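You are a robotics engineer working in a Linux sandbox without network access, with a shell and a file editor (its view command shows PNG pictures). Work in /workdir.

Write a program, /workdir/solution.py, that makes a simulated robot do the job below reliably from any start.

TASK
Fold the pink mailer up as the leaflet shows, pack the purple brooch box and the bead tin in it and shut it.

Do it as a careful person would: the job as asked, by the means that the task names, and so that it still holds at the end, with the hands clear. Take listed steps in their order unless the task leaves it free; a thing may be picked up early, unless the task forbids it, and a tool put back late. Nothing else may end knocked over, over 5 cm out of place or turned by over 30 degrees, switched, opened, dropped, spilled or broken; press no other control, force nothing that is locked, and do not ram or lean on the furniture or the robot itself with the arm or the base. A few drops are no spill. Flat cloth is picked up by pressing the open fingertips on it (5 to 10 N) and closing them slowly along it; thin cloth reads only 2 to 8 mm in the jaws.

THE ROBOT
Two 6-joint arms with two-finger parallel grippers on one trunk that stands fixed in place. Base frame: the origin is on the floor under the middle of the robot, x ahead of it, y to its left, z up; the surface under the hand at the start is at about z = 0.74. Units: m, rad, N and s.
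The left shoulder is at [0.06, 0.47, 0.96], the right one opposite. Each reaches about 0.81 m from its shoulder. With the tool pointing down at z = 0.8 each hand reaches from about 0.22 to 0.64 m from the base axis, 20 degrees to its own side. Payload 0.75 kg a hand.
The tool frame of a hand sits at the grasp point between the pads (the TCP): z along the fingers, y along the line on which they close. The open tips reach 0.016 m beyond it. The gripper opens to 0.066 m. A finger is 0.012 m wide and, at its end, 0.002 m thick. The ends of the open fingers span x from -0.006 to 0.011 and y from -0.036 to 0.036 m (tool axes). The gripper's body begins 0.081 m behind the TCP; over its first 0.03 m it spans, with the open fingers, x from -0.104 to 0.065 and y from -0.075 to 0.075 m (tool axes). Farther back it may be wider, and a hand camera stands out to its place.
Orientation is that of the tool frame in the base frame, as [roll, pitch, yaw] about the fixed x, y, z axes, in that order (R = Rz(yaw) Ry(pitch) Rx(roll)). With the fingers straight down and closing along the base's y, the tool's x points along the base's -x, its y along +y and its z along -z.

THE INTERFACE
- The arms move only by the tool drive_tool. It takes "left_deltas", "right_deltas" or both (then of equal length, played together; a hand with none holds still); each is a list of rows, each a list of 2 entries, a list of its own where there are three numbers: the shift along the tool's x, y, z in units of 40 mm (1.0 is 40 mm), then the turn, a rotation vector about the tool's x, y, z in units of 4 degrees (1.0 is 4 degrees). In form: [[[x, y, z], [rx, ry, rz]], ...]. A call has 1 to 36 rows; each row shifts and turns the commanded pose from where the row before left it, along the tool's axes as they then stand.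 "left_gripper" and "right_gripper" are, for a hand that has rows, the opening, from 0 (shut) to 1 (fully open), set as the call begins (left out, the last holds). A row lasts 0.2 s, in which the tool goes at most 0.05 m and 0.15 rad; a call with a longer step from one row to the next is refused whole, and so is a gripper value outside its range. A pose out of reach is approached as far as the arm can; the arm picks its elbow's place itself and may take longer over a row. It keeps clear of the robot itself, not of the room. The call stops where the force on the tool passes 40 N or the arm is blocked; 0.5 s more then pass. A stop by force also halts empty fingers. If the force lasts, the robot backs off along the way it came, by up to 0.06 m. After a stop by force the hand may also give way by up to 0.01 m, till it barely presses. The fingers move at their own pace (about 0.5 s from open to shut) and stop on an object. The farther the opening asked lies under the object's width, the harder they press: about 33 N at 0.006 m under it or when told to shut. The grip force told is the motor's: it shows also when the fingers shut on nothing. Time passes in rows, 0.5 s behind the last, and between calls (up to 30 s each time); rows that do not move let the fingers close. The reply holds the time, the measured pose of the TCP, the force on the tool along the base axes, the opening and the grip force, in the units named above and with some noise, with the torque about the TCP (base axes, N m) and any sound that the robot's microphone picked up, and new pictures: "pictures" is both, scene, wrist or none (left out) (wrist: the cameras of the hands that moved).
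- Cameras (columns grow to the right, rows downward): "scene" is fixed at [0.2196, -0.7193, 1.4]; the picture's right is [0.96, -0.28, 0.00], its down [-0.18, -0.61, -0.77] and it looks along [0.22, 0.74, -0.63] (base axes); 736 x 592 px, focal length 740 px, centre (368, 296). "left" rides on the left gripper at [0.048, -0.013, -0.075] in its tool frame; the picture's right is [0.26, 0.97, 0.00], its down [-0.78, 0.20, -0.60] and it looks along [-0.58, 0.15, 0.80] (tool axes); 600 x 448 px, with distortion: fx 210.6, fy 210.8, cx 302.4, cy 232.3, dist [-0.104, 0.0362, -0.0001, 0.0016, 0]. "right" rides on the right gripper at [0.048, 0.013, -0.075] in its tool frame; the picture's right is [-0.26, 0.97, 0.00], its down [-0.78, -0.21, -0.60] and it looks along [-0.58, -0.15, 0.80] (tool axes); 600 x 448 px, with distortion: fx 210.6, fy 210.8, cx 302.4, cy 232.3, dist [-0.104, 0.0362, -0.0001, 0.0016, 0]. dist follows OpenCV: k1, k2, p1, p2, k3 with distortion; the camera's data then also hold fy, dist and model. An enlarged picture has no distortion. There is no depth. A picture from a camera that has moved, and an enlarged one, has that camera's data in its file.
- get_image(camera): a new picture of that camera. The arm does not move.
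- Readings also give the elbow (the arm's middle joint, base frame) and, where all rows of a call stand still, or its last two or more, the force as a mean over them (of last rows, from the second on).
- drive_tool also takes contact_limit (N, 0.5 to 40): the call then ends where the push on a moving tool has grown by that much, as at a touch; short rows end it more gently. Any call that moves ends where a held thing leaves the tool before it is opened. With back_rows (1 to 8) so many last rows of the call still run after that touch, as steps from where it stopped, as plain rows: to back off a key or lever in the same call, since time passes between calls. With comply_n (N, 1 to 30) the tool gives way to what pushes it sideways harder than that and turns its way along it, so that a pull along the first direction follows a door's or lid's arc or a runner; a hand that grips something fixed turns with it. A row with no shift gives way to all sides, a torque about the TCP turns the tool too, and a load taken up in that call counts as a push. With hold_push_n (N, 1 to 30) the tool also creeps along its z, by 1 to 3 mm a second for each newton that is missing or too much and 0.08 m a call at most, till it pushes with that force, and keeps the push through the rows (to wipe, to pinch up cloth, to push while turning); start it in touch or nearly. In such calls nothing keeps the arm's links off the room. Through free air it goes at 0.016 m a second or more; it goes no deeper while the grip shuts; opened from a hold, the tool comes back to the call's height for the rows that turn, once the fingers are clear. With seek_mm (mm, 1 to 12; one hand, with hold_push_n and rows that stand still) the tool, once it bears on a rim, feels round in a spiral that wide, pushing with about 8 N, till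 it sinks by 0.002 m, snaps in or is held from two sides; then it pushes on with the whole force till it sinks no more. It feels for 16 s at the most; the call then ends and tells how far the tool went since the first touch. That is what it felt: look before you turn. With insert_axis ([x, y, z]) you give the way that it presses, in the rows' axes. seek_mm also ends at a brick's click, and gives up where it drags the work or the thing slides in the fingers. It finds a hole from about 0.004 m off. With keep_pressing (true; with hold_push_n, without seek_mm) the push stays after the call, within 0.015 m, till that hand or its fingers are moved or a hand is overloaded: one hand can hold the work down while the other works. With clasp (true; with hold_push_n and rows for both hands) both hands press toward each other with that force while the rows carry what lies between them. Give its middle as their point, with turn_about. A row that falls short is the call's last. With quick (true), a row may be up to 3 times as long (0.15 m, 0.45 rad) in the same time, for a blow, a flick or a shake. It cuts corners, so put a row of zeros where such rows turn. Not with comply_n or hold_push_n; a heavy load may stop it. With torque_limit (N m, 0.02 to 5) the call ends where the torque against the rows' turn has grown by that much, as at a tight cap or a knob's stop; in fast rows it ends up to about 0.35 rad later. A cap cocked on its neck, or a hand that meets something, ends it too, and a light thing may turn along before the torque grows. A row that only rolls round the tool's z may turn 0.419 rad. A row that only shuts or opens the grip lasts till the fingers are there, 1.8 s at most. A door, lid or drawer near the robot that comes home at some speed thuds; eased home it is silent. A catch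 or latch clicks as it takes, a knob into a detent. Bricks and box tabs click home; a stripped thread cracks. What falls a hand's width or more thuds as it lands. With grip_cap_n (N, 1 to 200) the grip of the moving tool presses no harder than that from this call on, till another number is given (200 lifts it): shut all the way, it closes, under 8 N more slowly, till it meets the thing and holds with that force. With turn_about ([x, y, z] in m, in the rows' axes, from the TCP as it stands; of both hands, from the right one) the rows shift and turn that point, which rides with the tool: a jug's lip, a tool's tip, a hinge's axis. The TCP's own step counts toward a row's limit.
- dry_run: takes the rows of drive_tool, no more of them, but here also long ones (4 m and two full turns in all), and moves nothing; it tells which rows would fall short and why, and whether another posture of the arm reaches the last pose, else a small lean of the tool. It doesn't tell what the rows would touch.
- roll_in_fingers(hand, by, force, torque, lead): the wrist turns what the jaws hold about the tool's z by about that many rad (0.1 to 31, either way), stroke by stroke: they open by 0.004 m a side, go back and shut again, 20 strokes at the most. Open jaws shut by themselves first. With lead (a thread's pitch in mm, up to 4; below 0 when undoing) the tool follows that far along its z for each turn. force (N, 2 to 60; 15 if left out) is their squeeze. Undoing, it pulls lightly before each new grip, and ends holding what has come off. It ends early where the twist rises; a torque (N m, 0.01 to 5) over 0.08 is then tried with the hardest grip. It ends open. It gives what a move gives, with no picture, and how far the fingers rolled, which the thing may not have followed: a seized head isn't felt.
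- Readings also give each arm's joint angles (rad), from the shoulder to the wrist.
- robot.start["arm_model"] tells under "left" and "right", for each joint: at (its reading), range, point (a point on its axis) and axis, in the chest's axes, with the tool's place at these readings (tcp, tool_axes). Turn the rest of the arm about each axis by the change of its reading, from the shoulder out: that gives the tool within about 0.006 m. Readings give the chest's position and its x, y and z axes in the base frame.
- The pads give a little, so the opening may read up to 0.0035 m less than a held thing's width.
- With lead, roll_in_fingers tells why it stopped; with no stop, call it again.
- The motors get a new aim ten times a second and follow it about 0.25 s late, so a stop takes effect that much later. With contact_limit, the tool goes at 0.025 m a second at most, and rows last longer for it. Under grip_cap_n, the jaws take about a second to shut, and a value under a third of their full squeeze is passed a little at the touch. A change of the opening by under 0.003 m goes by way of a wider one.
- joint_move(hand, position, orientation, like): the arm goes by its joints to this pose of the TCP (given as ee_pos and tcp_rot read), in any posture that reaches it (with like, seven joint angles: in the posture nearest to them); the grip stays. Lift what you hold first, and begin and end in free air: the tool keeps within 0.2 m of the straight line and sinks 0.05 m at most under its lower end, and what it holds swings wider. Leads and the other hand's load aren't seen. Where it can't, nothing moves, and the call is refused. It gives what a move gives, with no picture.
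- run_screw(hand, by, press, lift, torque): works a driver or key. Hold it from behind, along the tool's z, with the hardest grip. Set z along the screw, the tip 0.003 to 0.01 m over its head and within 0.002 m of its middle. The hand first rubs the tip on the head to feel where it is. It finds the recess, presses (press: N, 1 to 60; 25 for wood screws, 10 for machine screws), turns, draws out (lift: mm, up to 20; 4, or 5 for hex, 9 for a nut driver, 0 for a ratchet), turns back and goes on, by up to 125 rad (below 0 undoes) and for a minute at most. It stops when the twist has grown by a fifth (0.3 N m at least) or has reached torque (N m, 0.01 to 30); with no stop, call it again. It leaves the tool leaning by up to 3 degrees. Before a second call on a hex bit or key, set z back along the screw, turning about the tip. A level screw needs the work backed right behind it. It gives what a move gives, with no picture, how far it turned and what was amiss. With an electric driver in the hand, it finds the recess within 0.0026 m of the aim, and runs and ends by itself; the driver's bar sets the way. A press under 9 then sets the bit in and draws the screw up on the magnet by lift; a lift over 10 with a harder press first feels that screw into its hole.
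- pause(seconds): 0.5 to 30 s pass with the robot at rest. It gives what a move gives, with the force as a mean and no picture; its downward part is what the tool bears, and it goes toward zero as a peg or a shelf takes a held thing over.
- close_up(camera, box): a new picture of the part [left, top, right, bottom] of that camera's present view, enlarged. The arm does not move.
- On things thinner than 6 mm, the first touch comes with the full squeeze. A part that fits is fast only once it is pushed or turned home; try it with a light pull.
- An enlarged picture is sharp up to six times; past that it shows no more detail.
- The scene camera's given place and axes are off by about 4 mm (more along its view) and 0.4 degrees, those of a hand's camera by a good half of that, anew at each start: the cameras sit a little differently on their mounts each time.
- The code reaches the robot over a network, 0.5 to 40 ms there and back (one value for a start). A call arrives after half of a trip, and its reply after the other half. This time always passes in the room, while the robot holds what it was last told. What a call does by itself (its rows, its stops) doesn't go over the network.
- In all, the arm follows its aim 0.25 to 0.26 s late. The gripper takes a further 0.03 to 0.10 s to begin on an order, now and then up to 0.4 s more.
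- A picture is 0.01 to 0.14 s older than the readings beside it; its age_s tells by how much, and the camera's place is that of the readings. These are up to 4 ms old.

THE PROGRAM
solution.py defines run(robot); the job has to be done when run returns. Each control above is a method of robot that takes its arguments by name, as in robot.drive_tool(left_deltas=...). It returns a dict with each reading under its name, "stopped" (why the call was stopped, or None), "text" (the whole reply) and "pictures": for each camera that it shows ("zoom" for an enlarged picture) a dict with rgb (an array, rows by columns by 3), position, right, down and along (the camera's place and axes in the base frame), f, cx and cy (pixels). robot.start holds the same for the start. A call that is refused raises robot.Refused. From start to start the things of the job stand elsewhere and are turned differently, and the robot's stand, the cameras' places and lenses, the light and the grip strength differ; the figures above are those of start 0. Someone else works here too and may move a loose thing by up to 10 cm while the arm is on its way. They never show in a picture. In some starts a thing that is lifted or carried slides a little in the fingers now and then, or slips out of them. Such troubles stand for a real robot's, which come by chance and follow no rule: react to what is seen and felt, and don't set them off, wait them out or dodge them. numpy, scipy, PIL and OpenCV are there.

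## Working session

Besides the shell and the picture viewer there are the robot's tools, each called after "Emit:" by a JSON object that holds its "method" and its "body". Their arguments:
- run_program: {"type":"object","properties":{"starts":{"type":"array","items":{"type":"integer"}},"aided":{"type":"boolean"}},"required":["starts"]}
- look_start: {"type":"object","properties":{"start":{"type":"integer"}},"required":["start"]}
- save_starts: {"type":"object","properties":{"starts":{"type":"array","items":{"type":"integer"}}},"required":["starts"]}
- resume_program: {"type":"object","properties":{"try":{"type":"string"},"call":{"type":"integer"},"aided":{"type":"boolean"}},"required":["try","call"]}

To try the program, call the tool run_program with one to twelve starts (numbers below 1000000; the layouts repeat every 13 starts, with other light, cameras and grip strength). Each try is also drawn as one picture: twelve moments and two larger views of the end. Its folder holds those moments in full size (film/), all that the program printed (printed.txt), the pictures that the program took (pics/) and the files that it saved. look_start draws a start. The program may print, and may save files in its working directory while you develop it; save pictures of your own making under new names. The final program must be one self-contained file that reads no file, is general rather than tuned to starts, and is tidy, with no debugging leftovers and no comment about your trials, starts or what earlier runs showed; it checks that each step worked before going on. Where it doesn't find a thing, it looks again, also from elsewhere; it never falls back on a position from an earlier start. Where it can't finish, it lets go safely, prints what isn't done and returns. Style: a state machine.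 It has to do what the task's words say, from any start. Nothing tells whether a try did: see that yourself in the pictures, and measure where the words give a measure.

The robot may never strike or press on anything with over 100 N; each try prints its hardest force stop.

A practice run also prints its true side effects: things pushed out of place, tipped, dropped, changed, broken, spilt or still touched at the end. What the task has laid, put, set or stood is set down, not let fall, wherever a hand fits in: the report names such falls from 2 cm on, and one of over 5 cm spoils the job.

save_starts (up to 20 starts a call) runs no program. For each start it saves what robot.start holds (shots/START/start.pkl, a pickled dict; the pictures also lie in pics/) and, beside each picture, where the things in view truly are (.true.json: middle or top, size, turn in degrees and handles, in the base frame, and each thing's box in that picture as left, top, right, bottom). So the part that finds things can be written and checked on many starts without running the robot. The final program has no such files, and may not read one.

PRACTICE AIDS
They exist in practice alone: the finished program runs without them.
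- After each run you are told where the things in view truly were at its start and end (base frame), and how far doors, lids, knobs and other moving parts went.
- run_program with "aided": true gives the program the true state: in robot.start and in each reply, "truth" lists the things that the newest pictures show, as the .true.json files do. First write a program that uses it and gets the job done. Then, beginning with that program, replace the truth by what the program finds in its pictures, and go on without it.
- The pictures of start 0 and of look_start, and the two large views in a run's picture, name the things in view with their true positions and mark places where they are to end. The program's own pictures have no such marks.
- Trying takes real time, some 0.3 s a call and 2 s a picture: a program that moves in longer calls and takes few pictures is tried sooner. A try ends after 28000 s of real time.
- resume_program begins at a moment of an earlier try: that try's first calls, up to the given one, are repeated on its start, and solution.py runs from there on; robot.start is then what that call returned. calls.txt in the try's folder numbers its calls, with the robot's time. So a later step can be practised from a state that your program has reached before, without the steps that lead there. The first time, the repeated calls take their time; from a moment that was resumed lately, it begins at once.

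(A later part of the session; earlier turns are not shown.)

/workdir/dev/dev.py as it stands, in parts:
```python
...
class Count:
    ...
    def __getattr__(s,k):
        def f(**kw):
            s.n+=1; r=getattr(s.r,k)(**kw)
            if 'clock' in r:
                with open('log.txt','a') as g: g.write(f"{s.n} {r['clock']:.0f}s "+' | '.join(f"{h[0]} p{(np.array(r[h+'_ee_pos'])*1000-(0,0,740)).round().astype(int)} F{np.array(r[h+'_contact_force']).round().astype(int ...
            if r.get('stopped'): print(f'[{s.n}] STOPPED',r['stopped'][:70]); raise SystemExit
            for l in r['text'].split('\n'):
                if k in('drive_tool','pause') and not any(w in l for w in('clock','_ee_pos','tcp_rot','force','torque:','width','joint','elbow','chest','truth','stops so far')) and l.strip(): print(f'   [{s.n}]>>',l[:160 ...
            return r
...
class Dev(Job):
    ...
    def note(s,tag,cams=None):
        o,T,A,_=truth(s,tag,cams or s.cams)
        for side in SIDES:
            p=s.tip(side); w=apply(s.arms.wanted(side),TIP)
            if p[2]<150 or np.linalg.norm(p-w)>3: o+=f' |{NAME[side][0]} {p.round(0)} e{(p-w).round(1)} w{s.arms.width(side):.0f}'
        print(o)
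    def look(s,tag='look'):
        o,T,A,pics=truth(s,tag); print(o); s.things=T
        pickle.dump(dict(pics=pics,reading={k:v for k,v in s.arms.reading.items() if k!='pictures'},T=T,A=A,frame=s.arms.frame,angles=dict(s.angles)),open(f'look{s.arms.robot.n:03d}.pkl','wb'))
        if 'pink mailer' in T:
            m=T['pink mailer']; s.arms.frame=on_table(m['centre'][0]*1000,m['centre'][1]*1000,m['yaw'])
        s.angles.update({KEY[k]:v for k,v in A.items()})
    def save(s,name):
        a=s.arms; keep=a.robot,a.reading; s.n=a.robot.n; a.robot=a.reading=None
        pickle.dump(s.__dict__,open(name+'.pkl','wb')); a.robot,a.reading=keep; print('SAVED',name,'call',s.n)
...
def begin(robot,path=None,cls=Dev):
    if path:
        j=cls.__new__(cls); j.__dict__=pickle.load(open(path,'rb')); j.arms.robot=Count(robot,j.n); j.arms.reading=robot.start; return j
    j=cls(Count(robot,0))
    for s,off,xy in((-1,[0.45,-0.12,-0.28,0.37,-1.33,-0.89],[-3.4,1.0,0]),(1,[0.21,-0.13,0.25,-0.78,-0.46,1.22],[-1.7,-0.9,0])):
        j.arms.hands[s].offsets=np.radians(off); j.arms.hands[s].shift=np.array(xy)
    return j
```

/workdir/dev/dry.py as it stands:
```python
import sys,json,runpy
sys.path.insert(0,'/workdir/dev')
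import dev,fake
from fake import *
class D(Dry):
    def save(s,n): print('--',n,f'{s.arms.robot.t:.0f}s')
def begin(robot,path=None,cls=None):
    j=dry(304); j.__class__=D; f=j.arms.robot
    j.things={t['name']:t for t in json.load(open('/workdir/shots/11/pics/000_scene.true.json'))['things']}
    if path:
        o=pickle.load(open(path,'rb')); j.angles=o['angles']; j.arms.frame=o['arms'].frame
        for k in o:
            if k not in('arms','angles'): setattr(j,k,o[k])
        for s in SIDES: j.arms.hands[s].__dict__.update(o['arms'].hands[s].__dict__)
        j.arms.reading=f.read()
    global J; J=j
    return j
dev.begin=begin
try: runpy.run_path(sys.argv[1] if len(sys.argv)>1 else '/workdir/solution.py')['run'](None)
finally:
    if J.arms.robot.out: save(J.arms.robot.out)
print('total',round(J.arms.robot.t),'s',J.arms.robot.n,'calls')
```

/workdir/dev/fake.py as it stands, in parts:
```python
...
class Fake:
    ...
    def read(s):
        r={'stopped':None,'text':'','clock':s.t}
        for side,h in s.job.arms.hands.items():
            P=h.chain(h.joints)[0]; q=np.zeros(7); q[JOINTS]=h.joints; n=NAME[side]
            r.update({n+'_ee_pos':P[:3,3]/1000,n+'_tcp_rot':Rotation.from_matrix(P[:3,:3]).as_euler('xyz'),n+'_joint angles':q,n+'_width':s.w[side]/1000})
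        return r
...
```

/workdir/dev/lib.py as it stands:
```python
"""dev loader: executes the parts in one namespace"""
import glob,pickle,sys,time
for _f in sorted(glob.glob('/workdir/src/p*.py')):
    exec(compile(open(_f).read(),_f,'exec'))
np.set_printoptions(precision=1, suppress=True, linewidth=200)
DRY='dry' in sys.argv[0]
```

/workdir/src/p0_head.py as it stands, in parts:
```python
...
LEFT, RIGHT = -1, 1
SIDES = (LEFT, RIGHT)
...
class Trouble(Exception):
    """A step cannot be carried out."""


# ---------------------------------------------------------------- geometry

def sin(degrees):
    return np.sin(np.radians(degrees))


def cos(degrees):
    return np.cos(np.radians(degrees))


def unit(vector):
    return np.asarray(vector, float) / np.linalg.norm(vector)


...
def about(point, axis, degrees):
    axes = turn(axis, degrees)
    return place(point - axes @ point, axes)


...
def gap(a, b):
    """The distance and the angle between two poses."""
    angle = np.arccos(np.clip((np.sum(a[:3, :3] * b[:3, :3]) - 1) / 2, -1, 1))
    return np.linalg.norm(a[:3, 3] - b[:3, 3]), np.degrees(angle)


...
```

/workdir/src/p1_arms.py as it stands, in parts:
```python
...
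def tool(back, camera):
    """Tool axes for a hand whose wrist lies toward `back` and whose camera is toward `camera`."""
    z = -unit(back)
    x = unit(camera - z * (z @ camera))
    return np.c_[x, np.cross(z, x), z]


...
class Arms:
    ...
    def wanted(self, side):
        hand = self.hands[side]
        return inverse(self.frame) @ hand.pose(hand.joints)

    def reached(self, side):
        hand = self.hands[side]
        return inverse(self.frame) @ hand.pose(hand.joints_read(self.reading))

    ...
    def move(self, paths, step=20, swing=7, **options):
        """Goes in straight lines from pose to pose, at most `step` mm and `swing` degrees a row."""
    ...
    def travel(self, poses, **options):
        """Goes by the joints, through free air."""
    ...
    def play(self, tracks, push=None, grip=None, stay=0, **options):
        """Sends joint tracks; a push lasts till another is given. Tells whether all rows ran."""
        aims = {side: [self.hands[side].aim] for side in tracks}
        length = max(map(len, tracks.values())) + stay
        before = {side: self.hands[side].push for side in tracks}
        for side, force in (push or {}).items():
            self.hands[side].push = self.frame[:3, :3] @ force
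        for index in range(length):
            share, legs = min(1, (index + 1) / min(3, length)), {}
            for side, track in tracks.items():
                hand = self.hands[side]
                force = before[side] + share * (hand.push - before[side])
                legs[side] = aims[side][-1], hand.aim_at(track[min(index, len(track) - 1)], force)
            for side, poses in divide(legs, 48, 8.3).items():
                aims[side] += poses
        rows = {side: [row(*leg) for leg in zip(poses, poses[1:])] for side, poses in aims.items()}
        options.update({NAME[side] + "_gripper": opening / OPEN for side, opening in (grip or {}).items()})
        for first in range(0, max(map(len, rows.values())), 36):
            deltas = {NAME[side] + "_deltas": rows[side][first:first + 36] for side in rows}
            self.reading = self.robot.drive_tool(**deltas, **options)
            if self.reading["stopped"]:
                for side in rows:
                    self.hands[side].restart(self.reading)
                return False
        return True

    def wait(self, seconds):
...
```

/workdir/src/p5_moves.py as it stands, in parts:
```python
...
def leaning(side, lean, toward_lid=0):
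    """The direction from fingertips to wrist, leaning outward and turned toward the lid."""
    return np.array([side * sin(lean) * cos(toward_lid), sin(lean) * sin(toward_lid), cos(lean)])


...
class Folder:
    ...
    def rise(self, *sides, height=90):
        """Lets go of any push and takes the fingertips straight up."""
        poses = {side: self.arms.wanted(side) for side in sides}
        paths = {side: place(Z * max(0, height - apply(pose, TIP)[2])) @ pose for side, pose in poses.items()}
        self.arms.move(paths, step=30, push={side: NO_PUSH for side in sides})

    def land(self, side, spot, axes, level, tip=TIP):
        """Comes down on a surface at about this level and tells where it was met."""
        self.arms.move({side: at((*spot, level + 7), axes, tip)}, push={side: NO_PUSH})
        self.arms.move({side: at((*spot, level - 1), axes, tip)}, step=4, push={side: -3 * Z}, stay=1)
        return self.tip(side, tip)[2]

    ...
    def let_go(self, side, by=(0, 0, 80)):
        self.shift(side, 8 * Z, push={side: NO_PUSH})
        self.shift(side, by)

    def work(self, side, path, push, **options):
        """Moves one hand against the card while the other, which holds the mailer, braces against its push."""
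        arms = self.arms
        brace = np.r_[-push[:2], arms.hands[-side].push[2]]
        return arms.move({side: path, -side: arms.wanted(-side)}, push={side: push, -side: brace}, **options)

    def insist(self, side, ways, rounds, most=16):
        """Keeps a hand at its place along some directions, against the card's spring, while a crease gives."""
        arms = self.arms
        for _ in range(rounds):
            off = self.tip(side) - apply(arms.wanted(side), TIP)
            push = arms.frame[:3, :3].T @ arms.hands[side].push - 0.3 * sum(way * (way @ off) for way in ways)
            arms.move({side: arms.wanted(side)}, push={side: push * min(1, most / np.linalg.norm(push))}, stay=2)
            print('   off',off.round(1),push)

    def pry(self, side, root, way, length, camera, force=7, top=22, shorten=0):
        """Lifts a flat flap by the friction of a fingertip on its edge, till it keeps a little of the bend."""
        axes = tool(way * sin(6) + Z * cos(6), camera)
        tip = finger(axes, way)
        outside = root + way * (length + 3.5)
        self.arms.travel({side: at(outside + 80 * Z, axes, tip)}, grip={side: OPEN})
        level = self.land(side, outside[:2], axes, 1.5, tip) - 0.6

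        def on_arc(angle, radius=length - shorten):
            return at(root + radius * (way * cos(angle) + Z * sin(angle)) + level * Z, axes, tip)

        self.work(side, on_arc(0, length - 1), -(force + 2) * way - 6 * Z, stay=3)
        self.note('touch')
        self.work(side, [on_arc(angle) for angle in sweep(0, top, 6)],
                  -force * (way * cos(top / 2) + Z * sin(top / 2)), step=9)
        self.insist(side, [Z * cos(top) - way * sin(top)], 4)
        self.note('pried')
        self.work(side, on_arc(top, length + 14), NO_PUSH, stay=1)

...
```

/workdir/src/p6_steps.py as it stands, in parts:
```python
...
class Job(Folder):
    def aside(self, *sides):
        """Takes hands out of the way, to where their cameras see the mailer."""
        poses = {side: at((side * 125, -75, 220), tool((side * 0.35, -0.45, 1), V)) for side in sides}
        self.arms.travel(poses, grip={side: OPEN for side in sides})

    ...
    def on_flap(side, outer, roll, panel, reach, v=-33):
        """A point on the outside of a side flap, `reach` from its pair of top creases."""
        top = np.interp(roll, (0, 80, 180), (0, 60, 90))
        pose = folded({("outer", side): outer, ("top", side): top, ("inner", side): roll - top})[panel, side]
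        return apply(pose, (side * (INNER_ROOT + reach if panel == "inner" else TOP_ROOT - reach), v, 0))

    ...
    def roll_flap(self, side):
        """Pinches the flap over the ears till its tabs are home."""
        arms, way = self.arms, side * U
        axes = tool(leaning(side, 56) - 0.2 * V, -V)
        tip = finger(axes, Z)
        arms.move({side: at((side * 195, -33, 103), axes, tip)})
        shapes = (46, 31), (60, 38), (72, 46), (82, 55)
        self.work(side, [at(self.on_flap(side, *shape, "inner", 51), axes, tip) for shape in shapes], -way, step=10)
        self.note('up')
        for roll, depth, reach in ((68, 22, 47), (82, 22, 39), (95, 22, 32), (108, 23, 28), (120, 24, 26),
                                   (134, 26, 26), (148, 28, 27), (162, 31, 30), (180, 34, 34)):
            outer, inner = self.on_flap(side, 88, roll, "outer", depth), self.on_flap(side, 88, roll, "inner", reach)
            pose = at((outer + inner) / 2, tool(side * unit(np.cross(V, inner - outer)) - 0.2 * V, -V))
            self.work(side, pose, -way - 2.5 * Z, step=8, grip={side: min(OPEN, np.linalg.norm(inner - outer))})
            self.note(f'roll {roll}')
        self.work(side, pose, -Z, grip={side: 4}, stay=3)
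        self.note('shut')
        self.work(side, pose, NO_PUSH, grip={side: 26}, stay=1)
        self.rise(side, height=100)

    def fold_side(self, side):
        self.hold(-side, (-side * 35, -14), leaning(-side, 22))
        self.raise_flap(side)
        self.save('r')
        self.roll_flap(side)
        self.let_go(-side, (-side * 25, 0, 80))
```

```bash
cd /workdir && tail -2 runs/040_start11/calls.txt | cut -c1-300; python3 - <<'E'
p='src/p0_head.py'; s=open(p).read()
s=s.replace('''    """A step cannot be carried out."""
''','''    """A step cannot be carried out."""


class Slip(Trouble):
    """What the jaws held has left them."""
''')
open(p,'w').write(s)
p='src/p1_arms.py'; s=open(p).read()
s=s.replace('''                return False
        return True
''','''                raise (Slip if "left the tool" in self.reading["stopped"] else Trouble)(self.reading["stopped"])
''')
s=s.replace("a push lasts till another is given. Tells whether all rows ran.","a push lasts till another is given.")
open(p,'w').write(s)
p='src/p5_moves.py'; s=open(p).read()
a=s.index("    def work("); b=s.index("    def insist(")
s=s[:a]+'''    def work(self, side, path, push, bracing=1.0, **options):
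        """Moves one hand against the card while the other, which holds the mailer, braces against its push."""
        arms, path = self.arms, path if isinstance(path, list) else [path]
        held, brace = arms.wanted(-side), np.r_[-bracing * push[:2], arms.hands[-side].push[2]]
        for _ in range(4):
            try:
                return arms.move({side: path, -side: held}, push={side: push, -side: brace}, **options)
            except Slip:
                path = path[np.argmin([gap(pose, arms.reached(side))[0] for pose in path]):]
        raise Trouble("the card keeps slipping from the fingers")

'''+s[b:]
s=s.replace("-(force + 2) * way - 6 * Z, stay=3)","-(force + 2) * way - 6 * Z, bracing=0.3, stay=3)")
s=s.replace("-force * (way * cos(top / 2) + Z * sin(top / 2)), step=9)","-force * (way * cos(top / 2) + Z * sin(top / 2)), bracing=0.7, step=9)")
open(p,'w').write(s)
p='dev/dev.py'; s=open(p).read()
s=s.replace("""print(f'[{s.n}] STOPPED',r['stopped'][:70]); raise SystemExit""","""print(f'[{s.n}] STOPPED',r['stopped'][:90])""")
s=s.replace("for w in('clock',","for w in('stopped in','clock',")
open(p,'w').write(s)
E
cat > solution.py <<'E'
import sys
sys.path.insert(0,'/workdir/dev')
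from dev import *
def run(robot):
    j=begin(robot,'/workdir/runs/040_start11/r.pkl'); j.cams=('scene','left')
    j.roll_flap(LEFT); j.let_go(RIGHT,(25,0,80)); j.aside(*SIDES); j.look(); j.save('a')
E
```

```text
230 385.7 s get_image
231 387.2 s drive_tool
```

Emit:
{"method": "resume_program", "body": {"try": "040_start11", "call": 217, "aided": true}}

```text
start 11: the program ran to its end; ended at 410 s after 46 calls; force stops 0; side effects: none; picture: runs/041_start11/film.png
truly, at the start (base frame, m): pink mailer middle [0.304, 0.0, 0.741], turned -88.0 degrees; purple brooch box middle [0.402, 0.331, 0.749], turned -103.0 degrees; pink mailer inside top [0.308, 0.001, 0.743], turned -88.0 degrees; bead tin middle [0.474, -0.226, 0.748], turned 56.0 degrees; pink mailer right outer wall middle [0.31, -0.128, 0.741], turned to 0.0 degrees (shut 90.0, open 0.0); pink mailer right wall top middle [0.311, -0.162, 0.741], turned to 0.0 degrees (shut 90.0, open 0.0); pink mailer right back ear middle [0.4, -0.118, 0.741], turned to 0.0 degrees (shut 90.0, open 0.0); pink mailer right inner wall middle [0.313, -0.196, 0.741], turned to 0.0 degrees (shut 90.0, open 0.0); pink mailer right front ear middle [0.219, -0.126, 0.741], turned to -0.0 degrees (shut 90.0, open 0.0); pink mailer left back ear middle [0.39, 0.126, 0.741], turned to 0.0 degrees (shut 90.0, open 0.0); pink mailer left inner wall middle [0.296, 0.196, 0.741], turned to 0.0 degrees (shut 90.0, open 0.0); pink mailer left wall top middle [0.297, 0.163, 0.741], turned to 0.0 degrees (shut 90.0, open 0.0); pink mailer back wall middle [0.397, 0.004, 0.741], turned to -0.0 degrees (shut 90.0, open 0.0); pink mailer left outer wall middle [0.299, 0.129, 0.741], turned to 0.0 degrees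 (shut 90.0, open 0.0); pink mailer right lid wing middle [0.493, -0.101, 0.741], turned to 0.0 degrees (shut 90.0, open 0.0); pink mailer front wall middle [0.213, -0.004, 0.741], turned to 0.0 degrees (shut 90.0, open 0.0)
truly, at the end (base frame, m): pink mailer middle [0.433, 0.012, 0.741], turned -77.0 degrees; purple brooch box middle [0.402, 0.331, 0.749], turned -103.0 degrees; pink mailer inside top [0.437, 0.013, 0.743], turned -77.0 degrees; bead tin middle [0.397, -0.424, 0.748], turned 0.0 degrees; pink mailer left inner wall middle [0.408, 0.118, 0.811], turned to 58.9 degrees (shut 90.0, open 0.0); pink mailer right lid wing middle [0.532, -0.077, 0.863], turned to 0.1 degrees (shut 90.0, open 0.0); pink mailer left lid wing middle [0.481, 0.136, 0.863], turned to 3.7 degrees (shut 90.0, open 0.0); pink mailer left wall top middle [0.402, 0.144, 0.793], turned to 39.3 degrees (shut 90.0, open 0.0); pink mailer right front ear middle [0.399, -0.122, 0.771], turned to 3.9 degrees (shut 90.0, open 0.0); pink mailer left front ear middle [0.373, 0.099, 0.774], turned to 81.8 degrees (shut 90.0, open 0.0); pink mailer tuck flap middle [0.517, 0.032, 0.948], turned to 0.1 degrees (shut 90.0, open 0.0); pink mailer left outer wall middle [0.406, 0.126, 0.766], turned to 52.2 degrees (shut 90.0, open 0.0); pink mailer lid middle [0.507, 0.029, 0.862], turned to 0.1 degrees (shut 90.0, open 0.0); pink mailer right back ear middle [0.492, -0.075, 0.774], turned to 83.5 degrees (shut 90.0, open 0.0); pink mailer left back ear middle [0.447, 0.117, 0.774], turned to 81.8 degrees (shut 90.0, open 0.0); pink mailer front wall middle [0.369, -0.003, 0.772], turned to 83.2 degrees (shut 90.0, open 0.0)
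truly, parts that move: pink mailer right outer wall turns from 90 (shut) to 0 (open) degrees: 0 at the start, 0 to 0.3 on the way, 0.2 at the end; pink mailer right wall top turns from 90 (shut) to 0 (open) degrees: 0 at the start, 0 to 1 on the way, 0.8 at the end; pink mailer right back ear turns from 90 (shut) to 0 (open) degrees: 0 at the start, 0 to 83.8 on the way, 83.5 at the end; pink mailer right inner wall turns from 90 (shut) to 0 (open) degrees: 0 at the start, 0 to 0.1 on the way, 0.1 at the end; pink mailer right front ear turns from 90 (shut) to 0 (open) degrees: -0 at the start, -0 to 4 on the way, 3.9 at the end; pink mailer left back ear turns from 90 (shut) to 0 (open) degrees: 0 at the start, 0 to 111.2 on the way, 81.8 at the end; pink mailer left inner wall turns from 90 (shut) to 0 (open) degrees: 0 at the start, 0 to 110.4 on the way, 58.9 at the end; pink mailer left wall top turns from 90 (shut) to 0 (open) degrees: 0 at the start, 0 to 71 on the way, 39.3 at the end
[221 383s] up: M=431,17,-77 bw=80 fw=82 lbe=102 lfe=105 liw=14 llw=4 low=92 lwt=29 rbe=84 rfe=4 |l [-86. -37.  75.] e[-0.8 -3.7 -1.3] w66 |r [ 29. -17.   5.] e[-5.9 -2.8 -0.2] w0
[224 384s] roll 68: M=431,17,-77 bw=80 fw=82 lbe=111 lfe=120 liw=16 llw=4 low=93 lwt=47 rbe=84 rfe=4 |l [-80. -34.  64.] e[-3.2 -0.7 -0. ] w66 |r [ 29. -17.   5.] e[-5.8 -2.8 -0.2] w0
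[227 385s] roll 82: M=431,16,-77 bw=80 fw=82 lbe=102 lfe=106 liw=16 llw=4 low=92 lwt=64 rbe=84 rfe=4 |l [-82. -33.  56.] e[-2.9 -0.2 -1.1] w56 |r [ 30. -16.   5.] e[-5.4 -2.4 -0.2] w0
[230 386s] roll 95: M=432,15,-77 bw=80 fw=82 lbe=103 lfe=106 liw=18 llw=4 low=92 lwt=71 rbe=84 rfe=4 |l [-83. -32.  54.] e[-1.3  0.5  1.5] w46 |r [ 30. -16.   5.] e[-4.9 -2.3 -0.2] w0
[231] STOPPED stopped in row 1 (left hand): the held thing left the tool; the commanded pose is now the 
[232] STOPPED stopped in row 1 (left hand): the held thing left the tool; the commanded pose is now the 
[235 389s] roll 108: M=432,14,-77 bw=80 fw=82 lbe=91 lfe=89 liw=47 llw=4 low=88 lwt=67 rbe=84 rfe=4 |l [-85. -33.  48.] e[-1.1 -0.1 -1.2] w39 |r [ 32. -17.   5.] e[-3.5 -2.6 -0.2] w0
[238 390s] roll 120: M=432,14,-77 bw=81 fw=82 lbe=93 lfe=91 liw=54 llw=4 low=89 lwt=68 rbe=84 rfe=4 |l [-86. -34.  46.] e[-0.1 -0.7 -0.5] w38 |r [ 31. -17.   5.] e[-3.5 -2.7 -0.3] w0
[239] STOPPED stopped in row 1 (left hand): the held thing left the tool; the commanded pose is now the 
[242 392s] roll 134: M=433,13,-77 bw=81 fw=82 lbe=89 lfe=89 liw=67 llw=4 low=88 lwt=68 rbe=84 rfe=4 |l [-88. -33.  42.] e[-1.2 -0.1 -0.3] w33 |r [ 32. -16.   5.] e[-2.8 -2.1 -0.1] w0
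[245 393s] roll 148: M=433,13,-77 bw=82 fw=82 lbe=90 lfe=90 liw=81 llw=4 low=89 lwt=70 rbe=84 rfe=4 |l [-89. -34.  40.] e[-0.4 -0.6  1.7] w24 |r [ 32. -16.   5.] e[-2.7 -2.  -0.2] w0
[248 394s] roll 162: M=433,13,-77 bw=82 fw=82 lbe=89 lfe=89 liw=94 llw=4 low=89 lwt=68 rbe=84 rfe=4 |l [-91. -34.  33.] e[ 0.8 -0.9  0. ] w20 |r [ 32. -16.   5.] e[-2.7 -2.1 -0.2] w0
[251 396s] roll 180: M=433,13,-77 bw=83 fw=83 lbe=90 lfe=90 liw=106 llw=4 low=90 lwt=70 rbe=84 rfe=4 |l [-93. -34.  31.] e[ 2.3 -0.9  2.9] w11 |r [ 32. -16.   5.] e[-2.5 -2.  -0.2] w0
[254 397s] shut: M=433,13,-77 bw=83 fw=83 lbe=90 lfe=90 liw=110 llw=4 low=90 lwt=70 rbe=84 rfe=4 |l [-94. -34.  31.] e[ 1.7 -1.   2.8] w8 |r [ 33. -16.   5.] e[-2.4 -1.9 -0.2] w0
[263 410s] look: M=433,12,-77 bw=83 fw=83 lbe=82 lfe=82 liw=59 llw=4 low=52 lwt=39 rbe=84 rfe=4
SAVED a call 263
```

```bash
cd /workdir && python3 - <<'E'
p='src/p6_steps.py'; s=open(p).read()
a=s.index("        for roll, depth, reach in ((68"); b=s.index("    def fold_side")
s=s[:a]+"""        for roll, depth, reach in ((68, 22, 47), (82, 22, 39), (95, 22, 32), (108, 22, 27), (120, 22, 24),
                                   (134, 22, 21), (148, 22, 20), (162, 22, 20), (180, 22, 20.5)):
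            outer, inner = self.on_flap(side, 89, roll, "outer", depth), self.on_flap(side, 89, roll, "inner", reach)
            pose = at((outer + inner) / 2, tool(side * unit(np.cross(V, inner - outer)) - 0.2 * V, -V))
            self.work(side, pose, -way - 2.5 * Z, step=8, grip={side: min(OPEN, np.linalg.norm(inner - outer) - 1)})
            if roll>140: self.note(f'roll {roll}')
        self.save('p')
        self.work(side, pose, -Z, grip={side: 6}, stay=3)
        self.note('shut')
        for angle in 6, 12, 18, 24:
            self.work(side, about(outer, -side * V, angle) @ pose, -5 * Z, swing=3, stay=1)
            self.note(f'turn {angle}')
        self.work(side, pose, NO_PUSH, grip={side: 26}, stay=1)
        self.note('open')
        self.rise(side, height=100)

"""+s[b:]
open(p,'w').write(s)
E
python3 dev/dry.py 2>&1 | grep -v "off" | tail -14 | cut -c1-200
```

```text
10s roll_flap:174>work:58 Lfinger/Lfront ear=-1 Rfinger/front=-1 Rfinger/Rback ear=6 Rroot/front=7
11s roll_flap:174>work:58 Lfinger/Lfront ear=-1 Rfinger/front=-1 Rfinger/Rback ear=6 Rroot/front=7
12s roll_flap:174>work:58 Lfinger/Lfront ear=-1 Rfinger/front=-1 Rfinger/Rback ear=6 Rroot/front=7
-- p 12s
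13s roll_flap:177>work:58 Lfinger/Lfront ear=-1 Rfinger/front=-1 Rfinger/Rback ear=6 Rroot/front=7
14s roll_flap:180>work:58 Lfinger/Lfront ear=-1 Rfinger/front=-1 Rfinger/Rback ear=6 Rroot/front=7
15s roll_flap:180>work:58 Lfinger/Lfront ear=-1 Rfinger/front=-1 Rfinger/Rback ear=6 Rroot/front=7
16s roll_flap:180>work:58 Lfinger/Lfront ear=-1 Rfinger/front=-1 Rfinger/Rback ear=6 Rroot/front=7
18s roll_flap:180>work:58 Lfinger/Lfront ear=-1 Rfinger/front=-1 Rfinger/Rback ear=6 Rroot/front=7 hands=14
19s roll_flap:182>work:58 Lfinger/Lfront ear=5 Rfinger/front=-1 Rfinger/Rback ear=6 Rroot/front=7
21s let_go:49>shift:27 Rfinger/front=-1
22s let_go:50>shift:27 Rfinger/front=2
-- a 31s
total 31 s 22 calls
```

Emit:
{"method": "resume_program", "body": {"try": "040_start11", "call": 217, "aided": true}}

```text
start 11: the program ran to its end; ended at 419 s after 50 calls; force stops 0; side effects: none; picture: runs/042_start11/film.png
truly, at the start (base frame, m): pink mailer middle [0.304, 0.0, 0.741], turned -88.0 degrees; purple brooch box middle [0.402, 0.331, 0.749], turned -103.0 degrees; pink mailer inside top [0.308, 0.001, 0.743], turned -88.0 degrees; bead tin middle [0.474, -0.226, 0.748], turned 56.0 degrees; pink mailer right outer wall middle [0.31, -0.128, 0.741], turned to 0.0 degrees (shut 90.0, open 0.0); pink mailer right wall top middle [0.311, -0.162, 0.741], turned to 0.0 degrees (shut 90.0, open 0.0); pink mailer right back ear middle [0.4, -0.118, 0.741], turned to 0.0 degrees (shut 90.0, open 0.0); pink mailer right inner wall middle [0.313, -0.196, 0.741], turned to 0.0 degrees (shut 90.0, open 0.0); pink mailer right front ear middle [0.219, -0.126, 0.741], turned to -0.0 degrees (shut 90.0, open 0.0); pink mailer left back ear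 middle [0.39, 0.126, 0.741], turned to 0.0 degrees (shut 90.0, open 0.0); pink mailer left inner wall middle [0.296, 0.196, 0.741], turned to 0.0 degrees (shut 90.0, open 0.0); pink mailer left wall top middle [0.297, 0.163, 0.741], turned to 0.0 degrees (shut 90.0, open 0.0); pink mailer back wall middle [0.397, 0.004, 0.741], turned to -0.0 degrees (shut 90.0, open 0.0); pink mailer left outer wall middle [0.299, 0.129, 0.741], turned to 0.0 degrees (shut 90.0, open 0.0); pink mailer right lid wing middle [0.493, -0.101, 0.741], turned to 0.0 degrees (shut 90.0, open 0.0); pink mailer front wall middle [0.213, -0.004, 0.741], turned to 0.0 degrees (shut 90.0, open 0.0)
truly, at the end (base frame, m): pink mailer middle [0.431, 0.012, 0.741], turned -76.0 degrees; purple brooch box middle [0.402, 0.331, 0.749], turned -103.0 degrees; pink mailer inside top [0.435, 0.013, 0.743], turned -76.0 degrees; bead tin middle [0.397, -0.424, 0.748], turned 0.0 degrees; pink mailer left lid wing middle [0.476, 0.137, 0.863], turned to 3.7 degrees (shut 90.0, open 0.0); pink mailer left wall top middle [0.408, 0.105, 0.803], turned to 75.5 degrees (shut 90.0, open 0.0); pink mailer right lid wing middle [0.531, -0.076, 0.863], turned to 0.1 degrees (shut 90.0, open 0.0); pink mailer right front ear middle [0.4, -0.122, 0.771], turned to 3.9 degrees (shut 90.0, open 0.0); pink mailer left front ear middle [0.372, 0.095, 0.774], turned to 89.5 degrees (shut 90.0, open 0.0); pink mailer tuck flap middle [0.513, 0.033, 0.948], turned to 0.1 degrees (shut 90.0, open 0.0); pink mailer left inner wall middle [0.409, 0.101, 0.774], turned to 103.6 degrees (shut 90.0, open 0.0); pink mailer left outer wall middle [0.407, 0.108, 0.772], turned to 89.7 degrees (shut 90.0, open 0.0); pink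 mailer lid middle [0.504, 0.031, 0.862], turned to 0.0 degrees (shut 90.0, open 0.0); pink mailer left back ear middle [0.444, 0.114, 0.774], turned to 89.5 degrees (shut 90.0, open 0.0); pink mailer right back ear middle [0.492, -0.073, 0.774], turned to 83.6 degrees (shut 90.0, open 0.0); pink mailer front wall middle [0.368, -0.004, 0.772], turned to 83.7 degrees (shut 90.0, open 0.0)
truly, parts that move: pink mailer right outer wall turns from 90 (shut) to 0 (open) degrees: 0 at the start, 0 to 0.5 on the way, 0.3 at the end; pink mailer right wall top turns from 90 (shut) to 0 (open) degrees: 0 at the start, 0 to 0.9 on the way, 0.8 at the end; pink mailer right back ear turns from 90 (shut) to 0 (open) degrees: 0 at the start, 0 to 83.7 on the way, 83.6 at the end; pink mailer right inner wall turns from 90 (shut) to 0 (open) degrees: 0 at the start, 0 to 0.1 on the way, 0.1 at the end; pink mailer right front ear turns from 90 (shut) to 0 (open) degrees: -0 at the start, -0 to 3.9 on the way, 3.9 at the end; pink mailer left back ear turns from 90 (shut) to 0 (open) degrees: 0 at the start, 0 to 101.3 on the way, 89.5 at the end; pink mailer left inner wall turns from 90 (shut) to 0 (open) degrees: 0 at the start, 0 to 109.5 on the way, 103.6 at the end; pink mailer left wall top turns from 90 (shut) to 0 (open) degrees: 0 at the start, 0 to 76.8 on the way, 75.5 at the end
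[221 383s] up: M=431,17,-77 bw=80 fw=82 lbe=101 lfe=105 liw=14 llw=4 low=92 lwt=29 rbe=84 rfe=4 |l [-86. -36.  75.] e[-0.9 -3.5 -1.2] w66 |r [ 29. -17.   5.] e[-6.1 -2.6 -0.5] w0
[225] STOPPED stopped in row 1 (left hand): the held thing left the tool; the commanded pose is now the 
[227] STOPPED stopped in row 1 (left hand): the held thing left the tool; the commanded pose is now the 
[229] STOPPED stopped in row 1 (left hand): the held thing left the tool; the commanded pose is now the 
[231] STOPPED stopped in row 1 (left hand): the held thing left the tool; the commanded pose is now the 
[234 395s] roll 148: M=433,13,-77 bw=82 fw=83 lfe=89 liw=89 llw=4 low=89 lwt=69 rbe=84 rfe=4 |l [-92. -33.  42.] e[-1.5 -0.3 -1.8] w19 |r [ 32. -15.   5.] e[-2.7 -1.5 -0.4] w0
[235] STOPPED stopped in row 1 (left hand): the held thing left the tool; the commanded pose is now the 
[238 397s] roll 162: M=432,14,-76 bw=83 fw=83 lfe=89 liw=96 llw=4 low=89 lwt=65 rbe=84 rfe=4 |l [-93. -35.  41.] e[-0.7 -1.8 -1.4] w17 |r [ 32. -16.   5.] e[-3.  -1.9 -0.2] w0
[241 398s] roll 180: M=432,14,-76 bw=83 fw=83 lfe=90 liw=106 llw=4 low=90 lwt=70 rbe=84 rfe=4 |l [-94. -35.  41.] e[ 1.2 -1.9  0.2] w11 |r [ 32. -16.   5.] e[-2.9 -1.9 -0.2] w0
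SAVED p call 241
[244 399s] shut: M=432,14,-76 bw=83 fw=83 lfe=90 liw=110 llw=4 low=90 lwt=69 rbe=84 rfe=4 |l [-95. -35.  41.] e[ 1.  -2.3  0.2] w10 |r [ 32. -16.   5.] e[-3.1 -1.9 -0.2] w0
[247 401s] turn 6: M=432,14,-76 bw=83 fw=83 lfe=90 liw=108 llw=4 low=90 lwt=72 rbe=84 rfe=4 |l [-95. -35.  41.] e[ 0.6 -2.4  0. ] w9 |r [ 32. -16.   5.] e[-3.2 -2.1 -0.3] w0
[250 402s] turn 12: M=432,14,-76 bw=83 fw=83 lfe=90 liw=108 llw=4 low=90 lwt=73 rbe=84 rfe=4 |l [-95. -36.  40.] e[ 0.5 -2.5  0.1] w8 |r [ 32. -16.   5.] e[-3.2 -2.  -0.3] w0
[253 403s] turn 18: M=432,14,-76 bw=84 fw=84 lfe=90 liw=105 llw=4 low=90 lwt=75 rbe=84 rfe=4 |l [-96. -35.  40.] e[ 0.  -2.5  0.4] w10 |r [ 32. -16.   5.] e[-3.  -2.  -0.3] w0
[256 405s] turn 24: M=432,14,-76 bw=84 fw=84 lfe=90 liw=104 llw=4 low=90 lwt=77 rbe=84 rfe=4 |l [-96. -35.  39.] e[-0.4 -2.3  0.2] w12 |r [ 32. -16.   5.] e[-2.9 -2.  -0.3] w0
[259 406s] open: M=432,14,-76 bw=84 fw=84 lfe=90 liw=104 llw=4 low=90 lwt=76 rbe=84 rfe=4 |l [-96. -34.  44.] e[-0.9 -0.9  3.3] w26 |r [ 32. -16.   5.] e[-3.  -2.1 -0.3] w0
[267 419s] look: M=431,12,-76 bw=83 fw=84 lbe=90 lfe=90 liw=104 llw=4 low=90 lwt=76 rbe=84 rfe=4
SAVED a call 267
```

```bash
cd /workdir && cat > solution.py <<'E'
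import sys
sys.path.insert(0,'/workdir/dev')
from dev import *
def run(robot):
    j=begin(robot,'/workdir/runs/042_start11/a.pkl'); j.cams=('scene','left')
    side=LEFT; arms=j.arms
    axes=tool(leaning(side,8)-0.22*V,-side*U)
    arms.travel({side:at((side*93,-5,95),axes)},grip={side:0})
    lv=j.land(side,(side*93,-5),axes,66); print(lv); j.note('land')
    for f in 6,10,14,18:
        arms.move({side:at((side*93,-5,lv-1),axes)},push={side:-f*Z},stay=3); j.note(f'press {f}'); print(arms.reading['left_contact_force'])
    print(arms.reading['text'][-600:])
    j.rise(side,height=100); j.aside(*SIDES); j.look(); j.save('a')
E
python3 dev/dry.py 2>&1 | grep -v "off" | tail -14 | cut -c1-200
```

```text
11s land:38 Lfinger/Louter=0 Lfinger/Ltop=-0 Lfinger/Linner=-0
66
12s  Lfinger/Louter=0 Lfinger/Ltop=-0 Lfinger/Linner=-0
Traceback (most recent call last):
  File "/workdir/dev/dry.py", line 19, in <module>
    try: runpy.run_path(sys.argv[1] if len(sys.argv)>1 else '/workdir/solution.py')['run'](None)
         ~~~~~~~~~~~~~~~~~~~~~~~~~~~~~~~~~~~~~~~~~~~~~~~~~~~~~~~~~~~~~~~~~~~~~~~~~~~~~~~~~^^^^^^
  File "/workdir/solution.py", line 11, in run
    arms.move({side:at((side*93,-5,lv-1),axes)},push={side:-f*Z},stay=3); j.note(f'press {f}'); print(arms.reading['left_contact_force'])
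                                                                                                      ~~~~~~~~~~~~^^^^^^^^^^^^^^^^^^^^^^
KeyError: 'left_contact_force'
```

Emit:
{"method": "resume_program", "body": {"try": "042_start11", "call": 267, "aided": true}}

```text
start 11: the program ran to its end; ended at 445 s after 24 calls; force stops 0; side effects: none; picture: runs/043_start11/film.png
truly, at the start (base frame, m): pink mailer middle [0.304, 0.0, 0.741], turned -88.0 degrees; purple brooch box middle [0.402, 0.331, 0.749], turned -103.0 degrees; pink mailer inside top [0.308, 0.001, 0.743], turned -88.0 degrees; bead tin middle [0.474, -0.226, 0.748], turned 56.0 degrees; pink mailer right outer wall middle [0.31, -0.128, 0.741], turned to 0.0 degrees (shut 90.0, open 0.0); pink mailer right wall top middle [0.311, -0.162, 0.741], turned to 0.0 degrees (shut 90.0, open 0.0); pink mailer right back ear middle [0.4, -0.118, 0.741], turned to 0.0 degrees (shut 90.0, open 0.0); pink mailer right inner wall middle [0.313, -0.196, 0.741], turned to 0.0 degrees (shut 90.0, open 0.0); pink mailer right front ear middle [0.219, -0.126, 0.741], turned to -0.0 degrees (shut 90.0, open 0.0); pink mailer left back ear middle [0.39, 0.126, 0.741], turned to 0.0 degrees (shut 90.0, open 0.0); pink mailer left inner wall middle [0.296, 0.196, 0.741], turned to 0.0 degrees (shut 90.0, open 0.0); pink mailer left wall top middle [0.297, 0.163, 0.741], turned to 0.0 degrees (shut 90.0, open 0.0); pink mailer back wall middle [0.397, 0.004, 0.741], turned to -0.0 degrees (shut 90.0, open 0.0); pink mailer left outer wall middle [0.299, 0.129, 0.741], turned to 0.0 degrees (shut 90.0, open 0.0); pink mailer right lid wing middle [0.493, -0.101, 0.741], turned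 to 0.0 degrees (shut 90.0, open 0.0); pink mailer front wall middle [0.213, -0.004, 0.741], turned to 0.0 degrees (shut 90.0, open 0.0)
truly, at the end (base frame, m): pink mailer middle [0.429, 0.019, 0.741], turned -75.0 degrees; purple brooch box middle [0.402, 0.331, 0.749], turned -103.0 degrees; pink mailer inside top [0.433, 0.02, 0.743], turned -75.0 degrees; bead tin middle [0.397, -0.424, 0.748], turned 0.0 degrees; pink mailer left lid wing middle [0.472, 0.143, 0.863], turned to 3.7 degrees (shut 90.0, open 0.0); pink mailer left wall top middle [0.405, 0.111, 0.803], turned to 82.5 degrees (shut 90.0, open 0.0); pink mailer right lid wing middle [0.529, -0.068, 0.863], turned to 0.1 degrees (shut 90.0, open 0.0); pink mailer left front ear middle [0.369, 0.101, 0.773], turned to 89.5 degrees (shut 90.0, open 0.0); pink mailer right front ear middle [0.4, -0.116, 0.771], turned to 3.9 degrees (shut 90.0, open 0.0); pink mailer tuck flap middle [0.51, 0.04, 0.948], turned to 0.1 degrees (shut 90.0, open 0.0); pink mailer left inner wall middle [0.406, 0.107, 0.773], turned to 96.7 degrees (shut 90.0, open 0.0); pink mailer left outer wall middle [0.404, 0.114, 0.772], turned to 89.5 degrees (shut 90.0, open 0.0); pink mailer lid middle [0.501, 0.038, 0.862], turned to 0.0 degrees (shut 90.0, open 0.0); pink mailer left back ear middle [0.441, 0.12, 0.773], turned to 89.5 degrees (shut 90.0, open 0.0); pink mailer front wall middle [0.367, 0.002, 0.772], turned to 83.9 degrees (shut 90.0, open 0.0); pink mailer right back ear middle [0.49, -0.067, 0.773], turned to 83.6 degrees (shut 90.0, open 0.0)
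truly, parts that move: pink mailer right outer wall turns from 90 (shut) to 0 (open) degrees: 0 at the start, 0 to 0.5 on the way, 0.1 at the end; pink mailer right wall top turns from 90 (shut) to 0 (open) degrees: 0 at the start, 0 to 0.9 on the way, 0.8 at the end; pink mailer right back ear turns from 90 (shut) to 0 (open) degrees: 0 at the start, 0 to 83.7 on the way, 83.6 at the end; pink mailer right inner wall turns from 90 (shut) to 0 (open) degrees: 0 at the start, 0 to 0 on the way, 0 at the end; pink mailer right front ear turns from 90 (shut) to 0 (open) degrees: -0 at the start, -0 to 3.9 on the way, 3.9 at the end; pink mailer left back ear turns from 90 (shut) to 0 (open) degrees: 0 at the start, 0 to 103.4 on the way, 89.5 at the end; pink mailer left inner wall turns from 90 (shut) to 0 (open) degrees: 0 at the start, 0 to 109.5 on the way, 96.7 at the end; pink mailer left wall top turns from 90 (shut) to 0 (open) degrees: 0 at the start, 0 to 82.5 on the way, 82.5 at the end
65.89273152429226
[273 430s] land: M=431,12,-76 bw=84 fw=84 lbe=90 lfe=90 liw=101 llw=4 low=90 lwt=78 rbe=84 rfe=4 |l [-95.  -6.  66.] e[-1.8 -0.7  0.9] w0 |r [125. -77. 222.] e[ 0.7 -3.4  2.2] w66
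   [274]>> heard: click, click
[276 431s] press 6: M=431,12,-76 bw=84 fw=84 lbe=90 lfe=90 liw=99 llw=4 low=90 lwt=80 rbe=84 rfe=4 |l [-95.  -6.  66.] e[-1.9 -0.6  0.7] w0 |r [125. -77. 222.] e[ 0.8 -3.5  2.3] w66
[-0.4, -1.7, 11.9]
[279 432s] press 10: M=431,12,-76 bw=84 fw=84 lbe=90 lfe=90 liw=99 llw=4 low=90 lwt=80 rbe=84 rfe=4 |l [-96.  -6.  66.] e[-2.5 -0.6  0.8] w0 |r [125. -77. 222.] e[ 0.8 -3.5  2.4] w66
[-1.7, 1.3, 15.5]
[282 434s] press 14: M=431,12,-76 bw=84 fw=84 lbe=90 lfe=90 liw=99 llw=4 low=90 lwt=80 rbe=84 rfe=4 |l [-96.  -5.  66.] e[-2.6 -0.4  0.7] w0 |r [125. -77. 223.] e[ 0.7 -3.6  2.5] w66
[4.0, -3.9, 21.1]
[285 435s] press 18: M=431,12,-76 tilt1 bw=84 fw=84 lbe=90 lfe=90 liw=97 llw=4 low=90 lwt=82 rbe=84 rfe=4 |l [-97.  -6.  66.] e[-3.6 -0.5  0.6] w0 |r [125. -77. 223.] e[ 0.7 -3.6  2.6] w66
[-1.2, 0.9, 22.4]
per_force: 25.4
left_joint angles: [0.86, 0.555, 0.0, 1.627, -0.194, 0.78, 2.815]
left_elbow: [0.1953, 0.3111, 1.1853]
right_ee_pos: [0.3809, -0.1335, 0.9757]
right_tcp_rot: [-2.779, -0.381, 0.117]
right_contact_force: [3.9, 3.3, -1.2]
right_torque: [0.01, 0.09, -0.03]
right_width: 0.0661
right_gripper_force: 0.0
right_joint angles: [0.782, 0.086, 0.0, 1.841, 0.101, 0.7, -2.608]
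right_elbow: [0.123, -0.4109, 1.2539]
left joints allow a turn about the tool's z of: [5.76, -0.175]
chest position: [-0.0003, -0.0, 0.9601]
chest axes: [[1.0, 0.0, 0.0003], [0.0, 1.0, 0.0001], [-0.0003, -0.0001, 1.0]]
[291 445s] look: M=429,19,-75 bw=84 fw=84 lbe=90 lfe=90 liw=97 llw=4 low=90 lwt=82 rbe=84 rfe=4
SAVED a call 291
```

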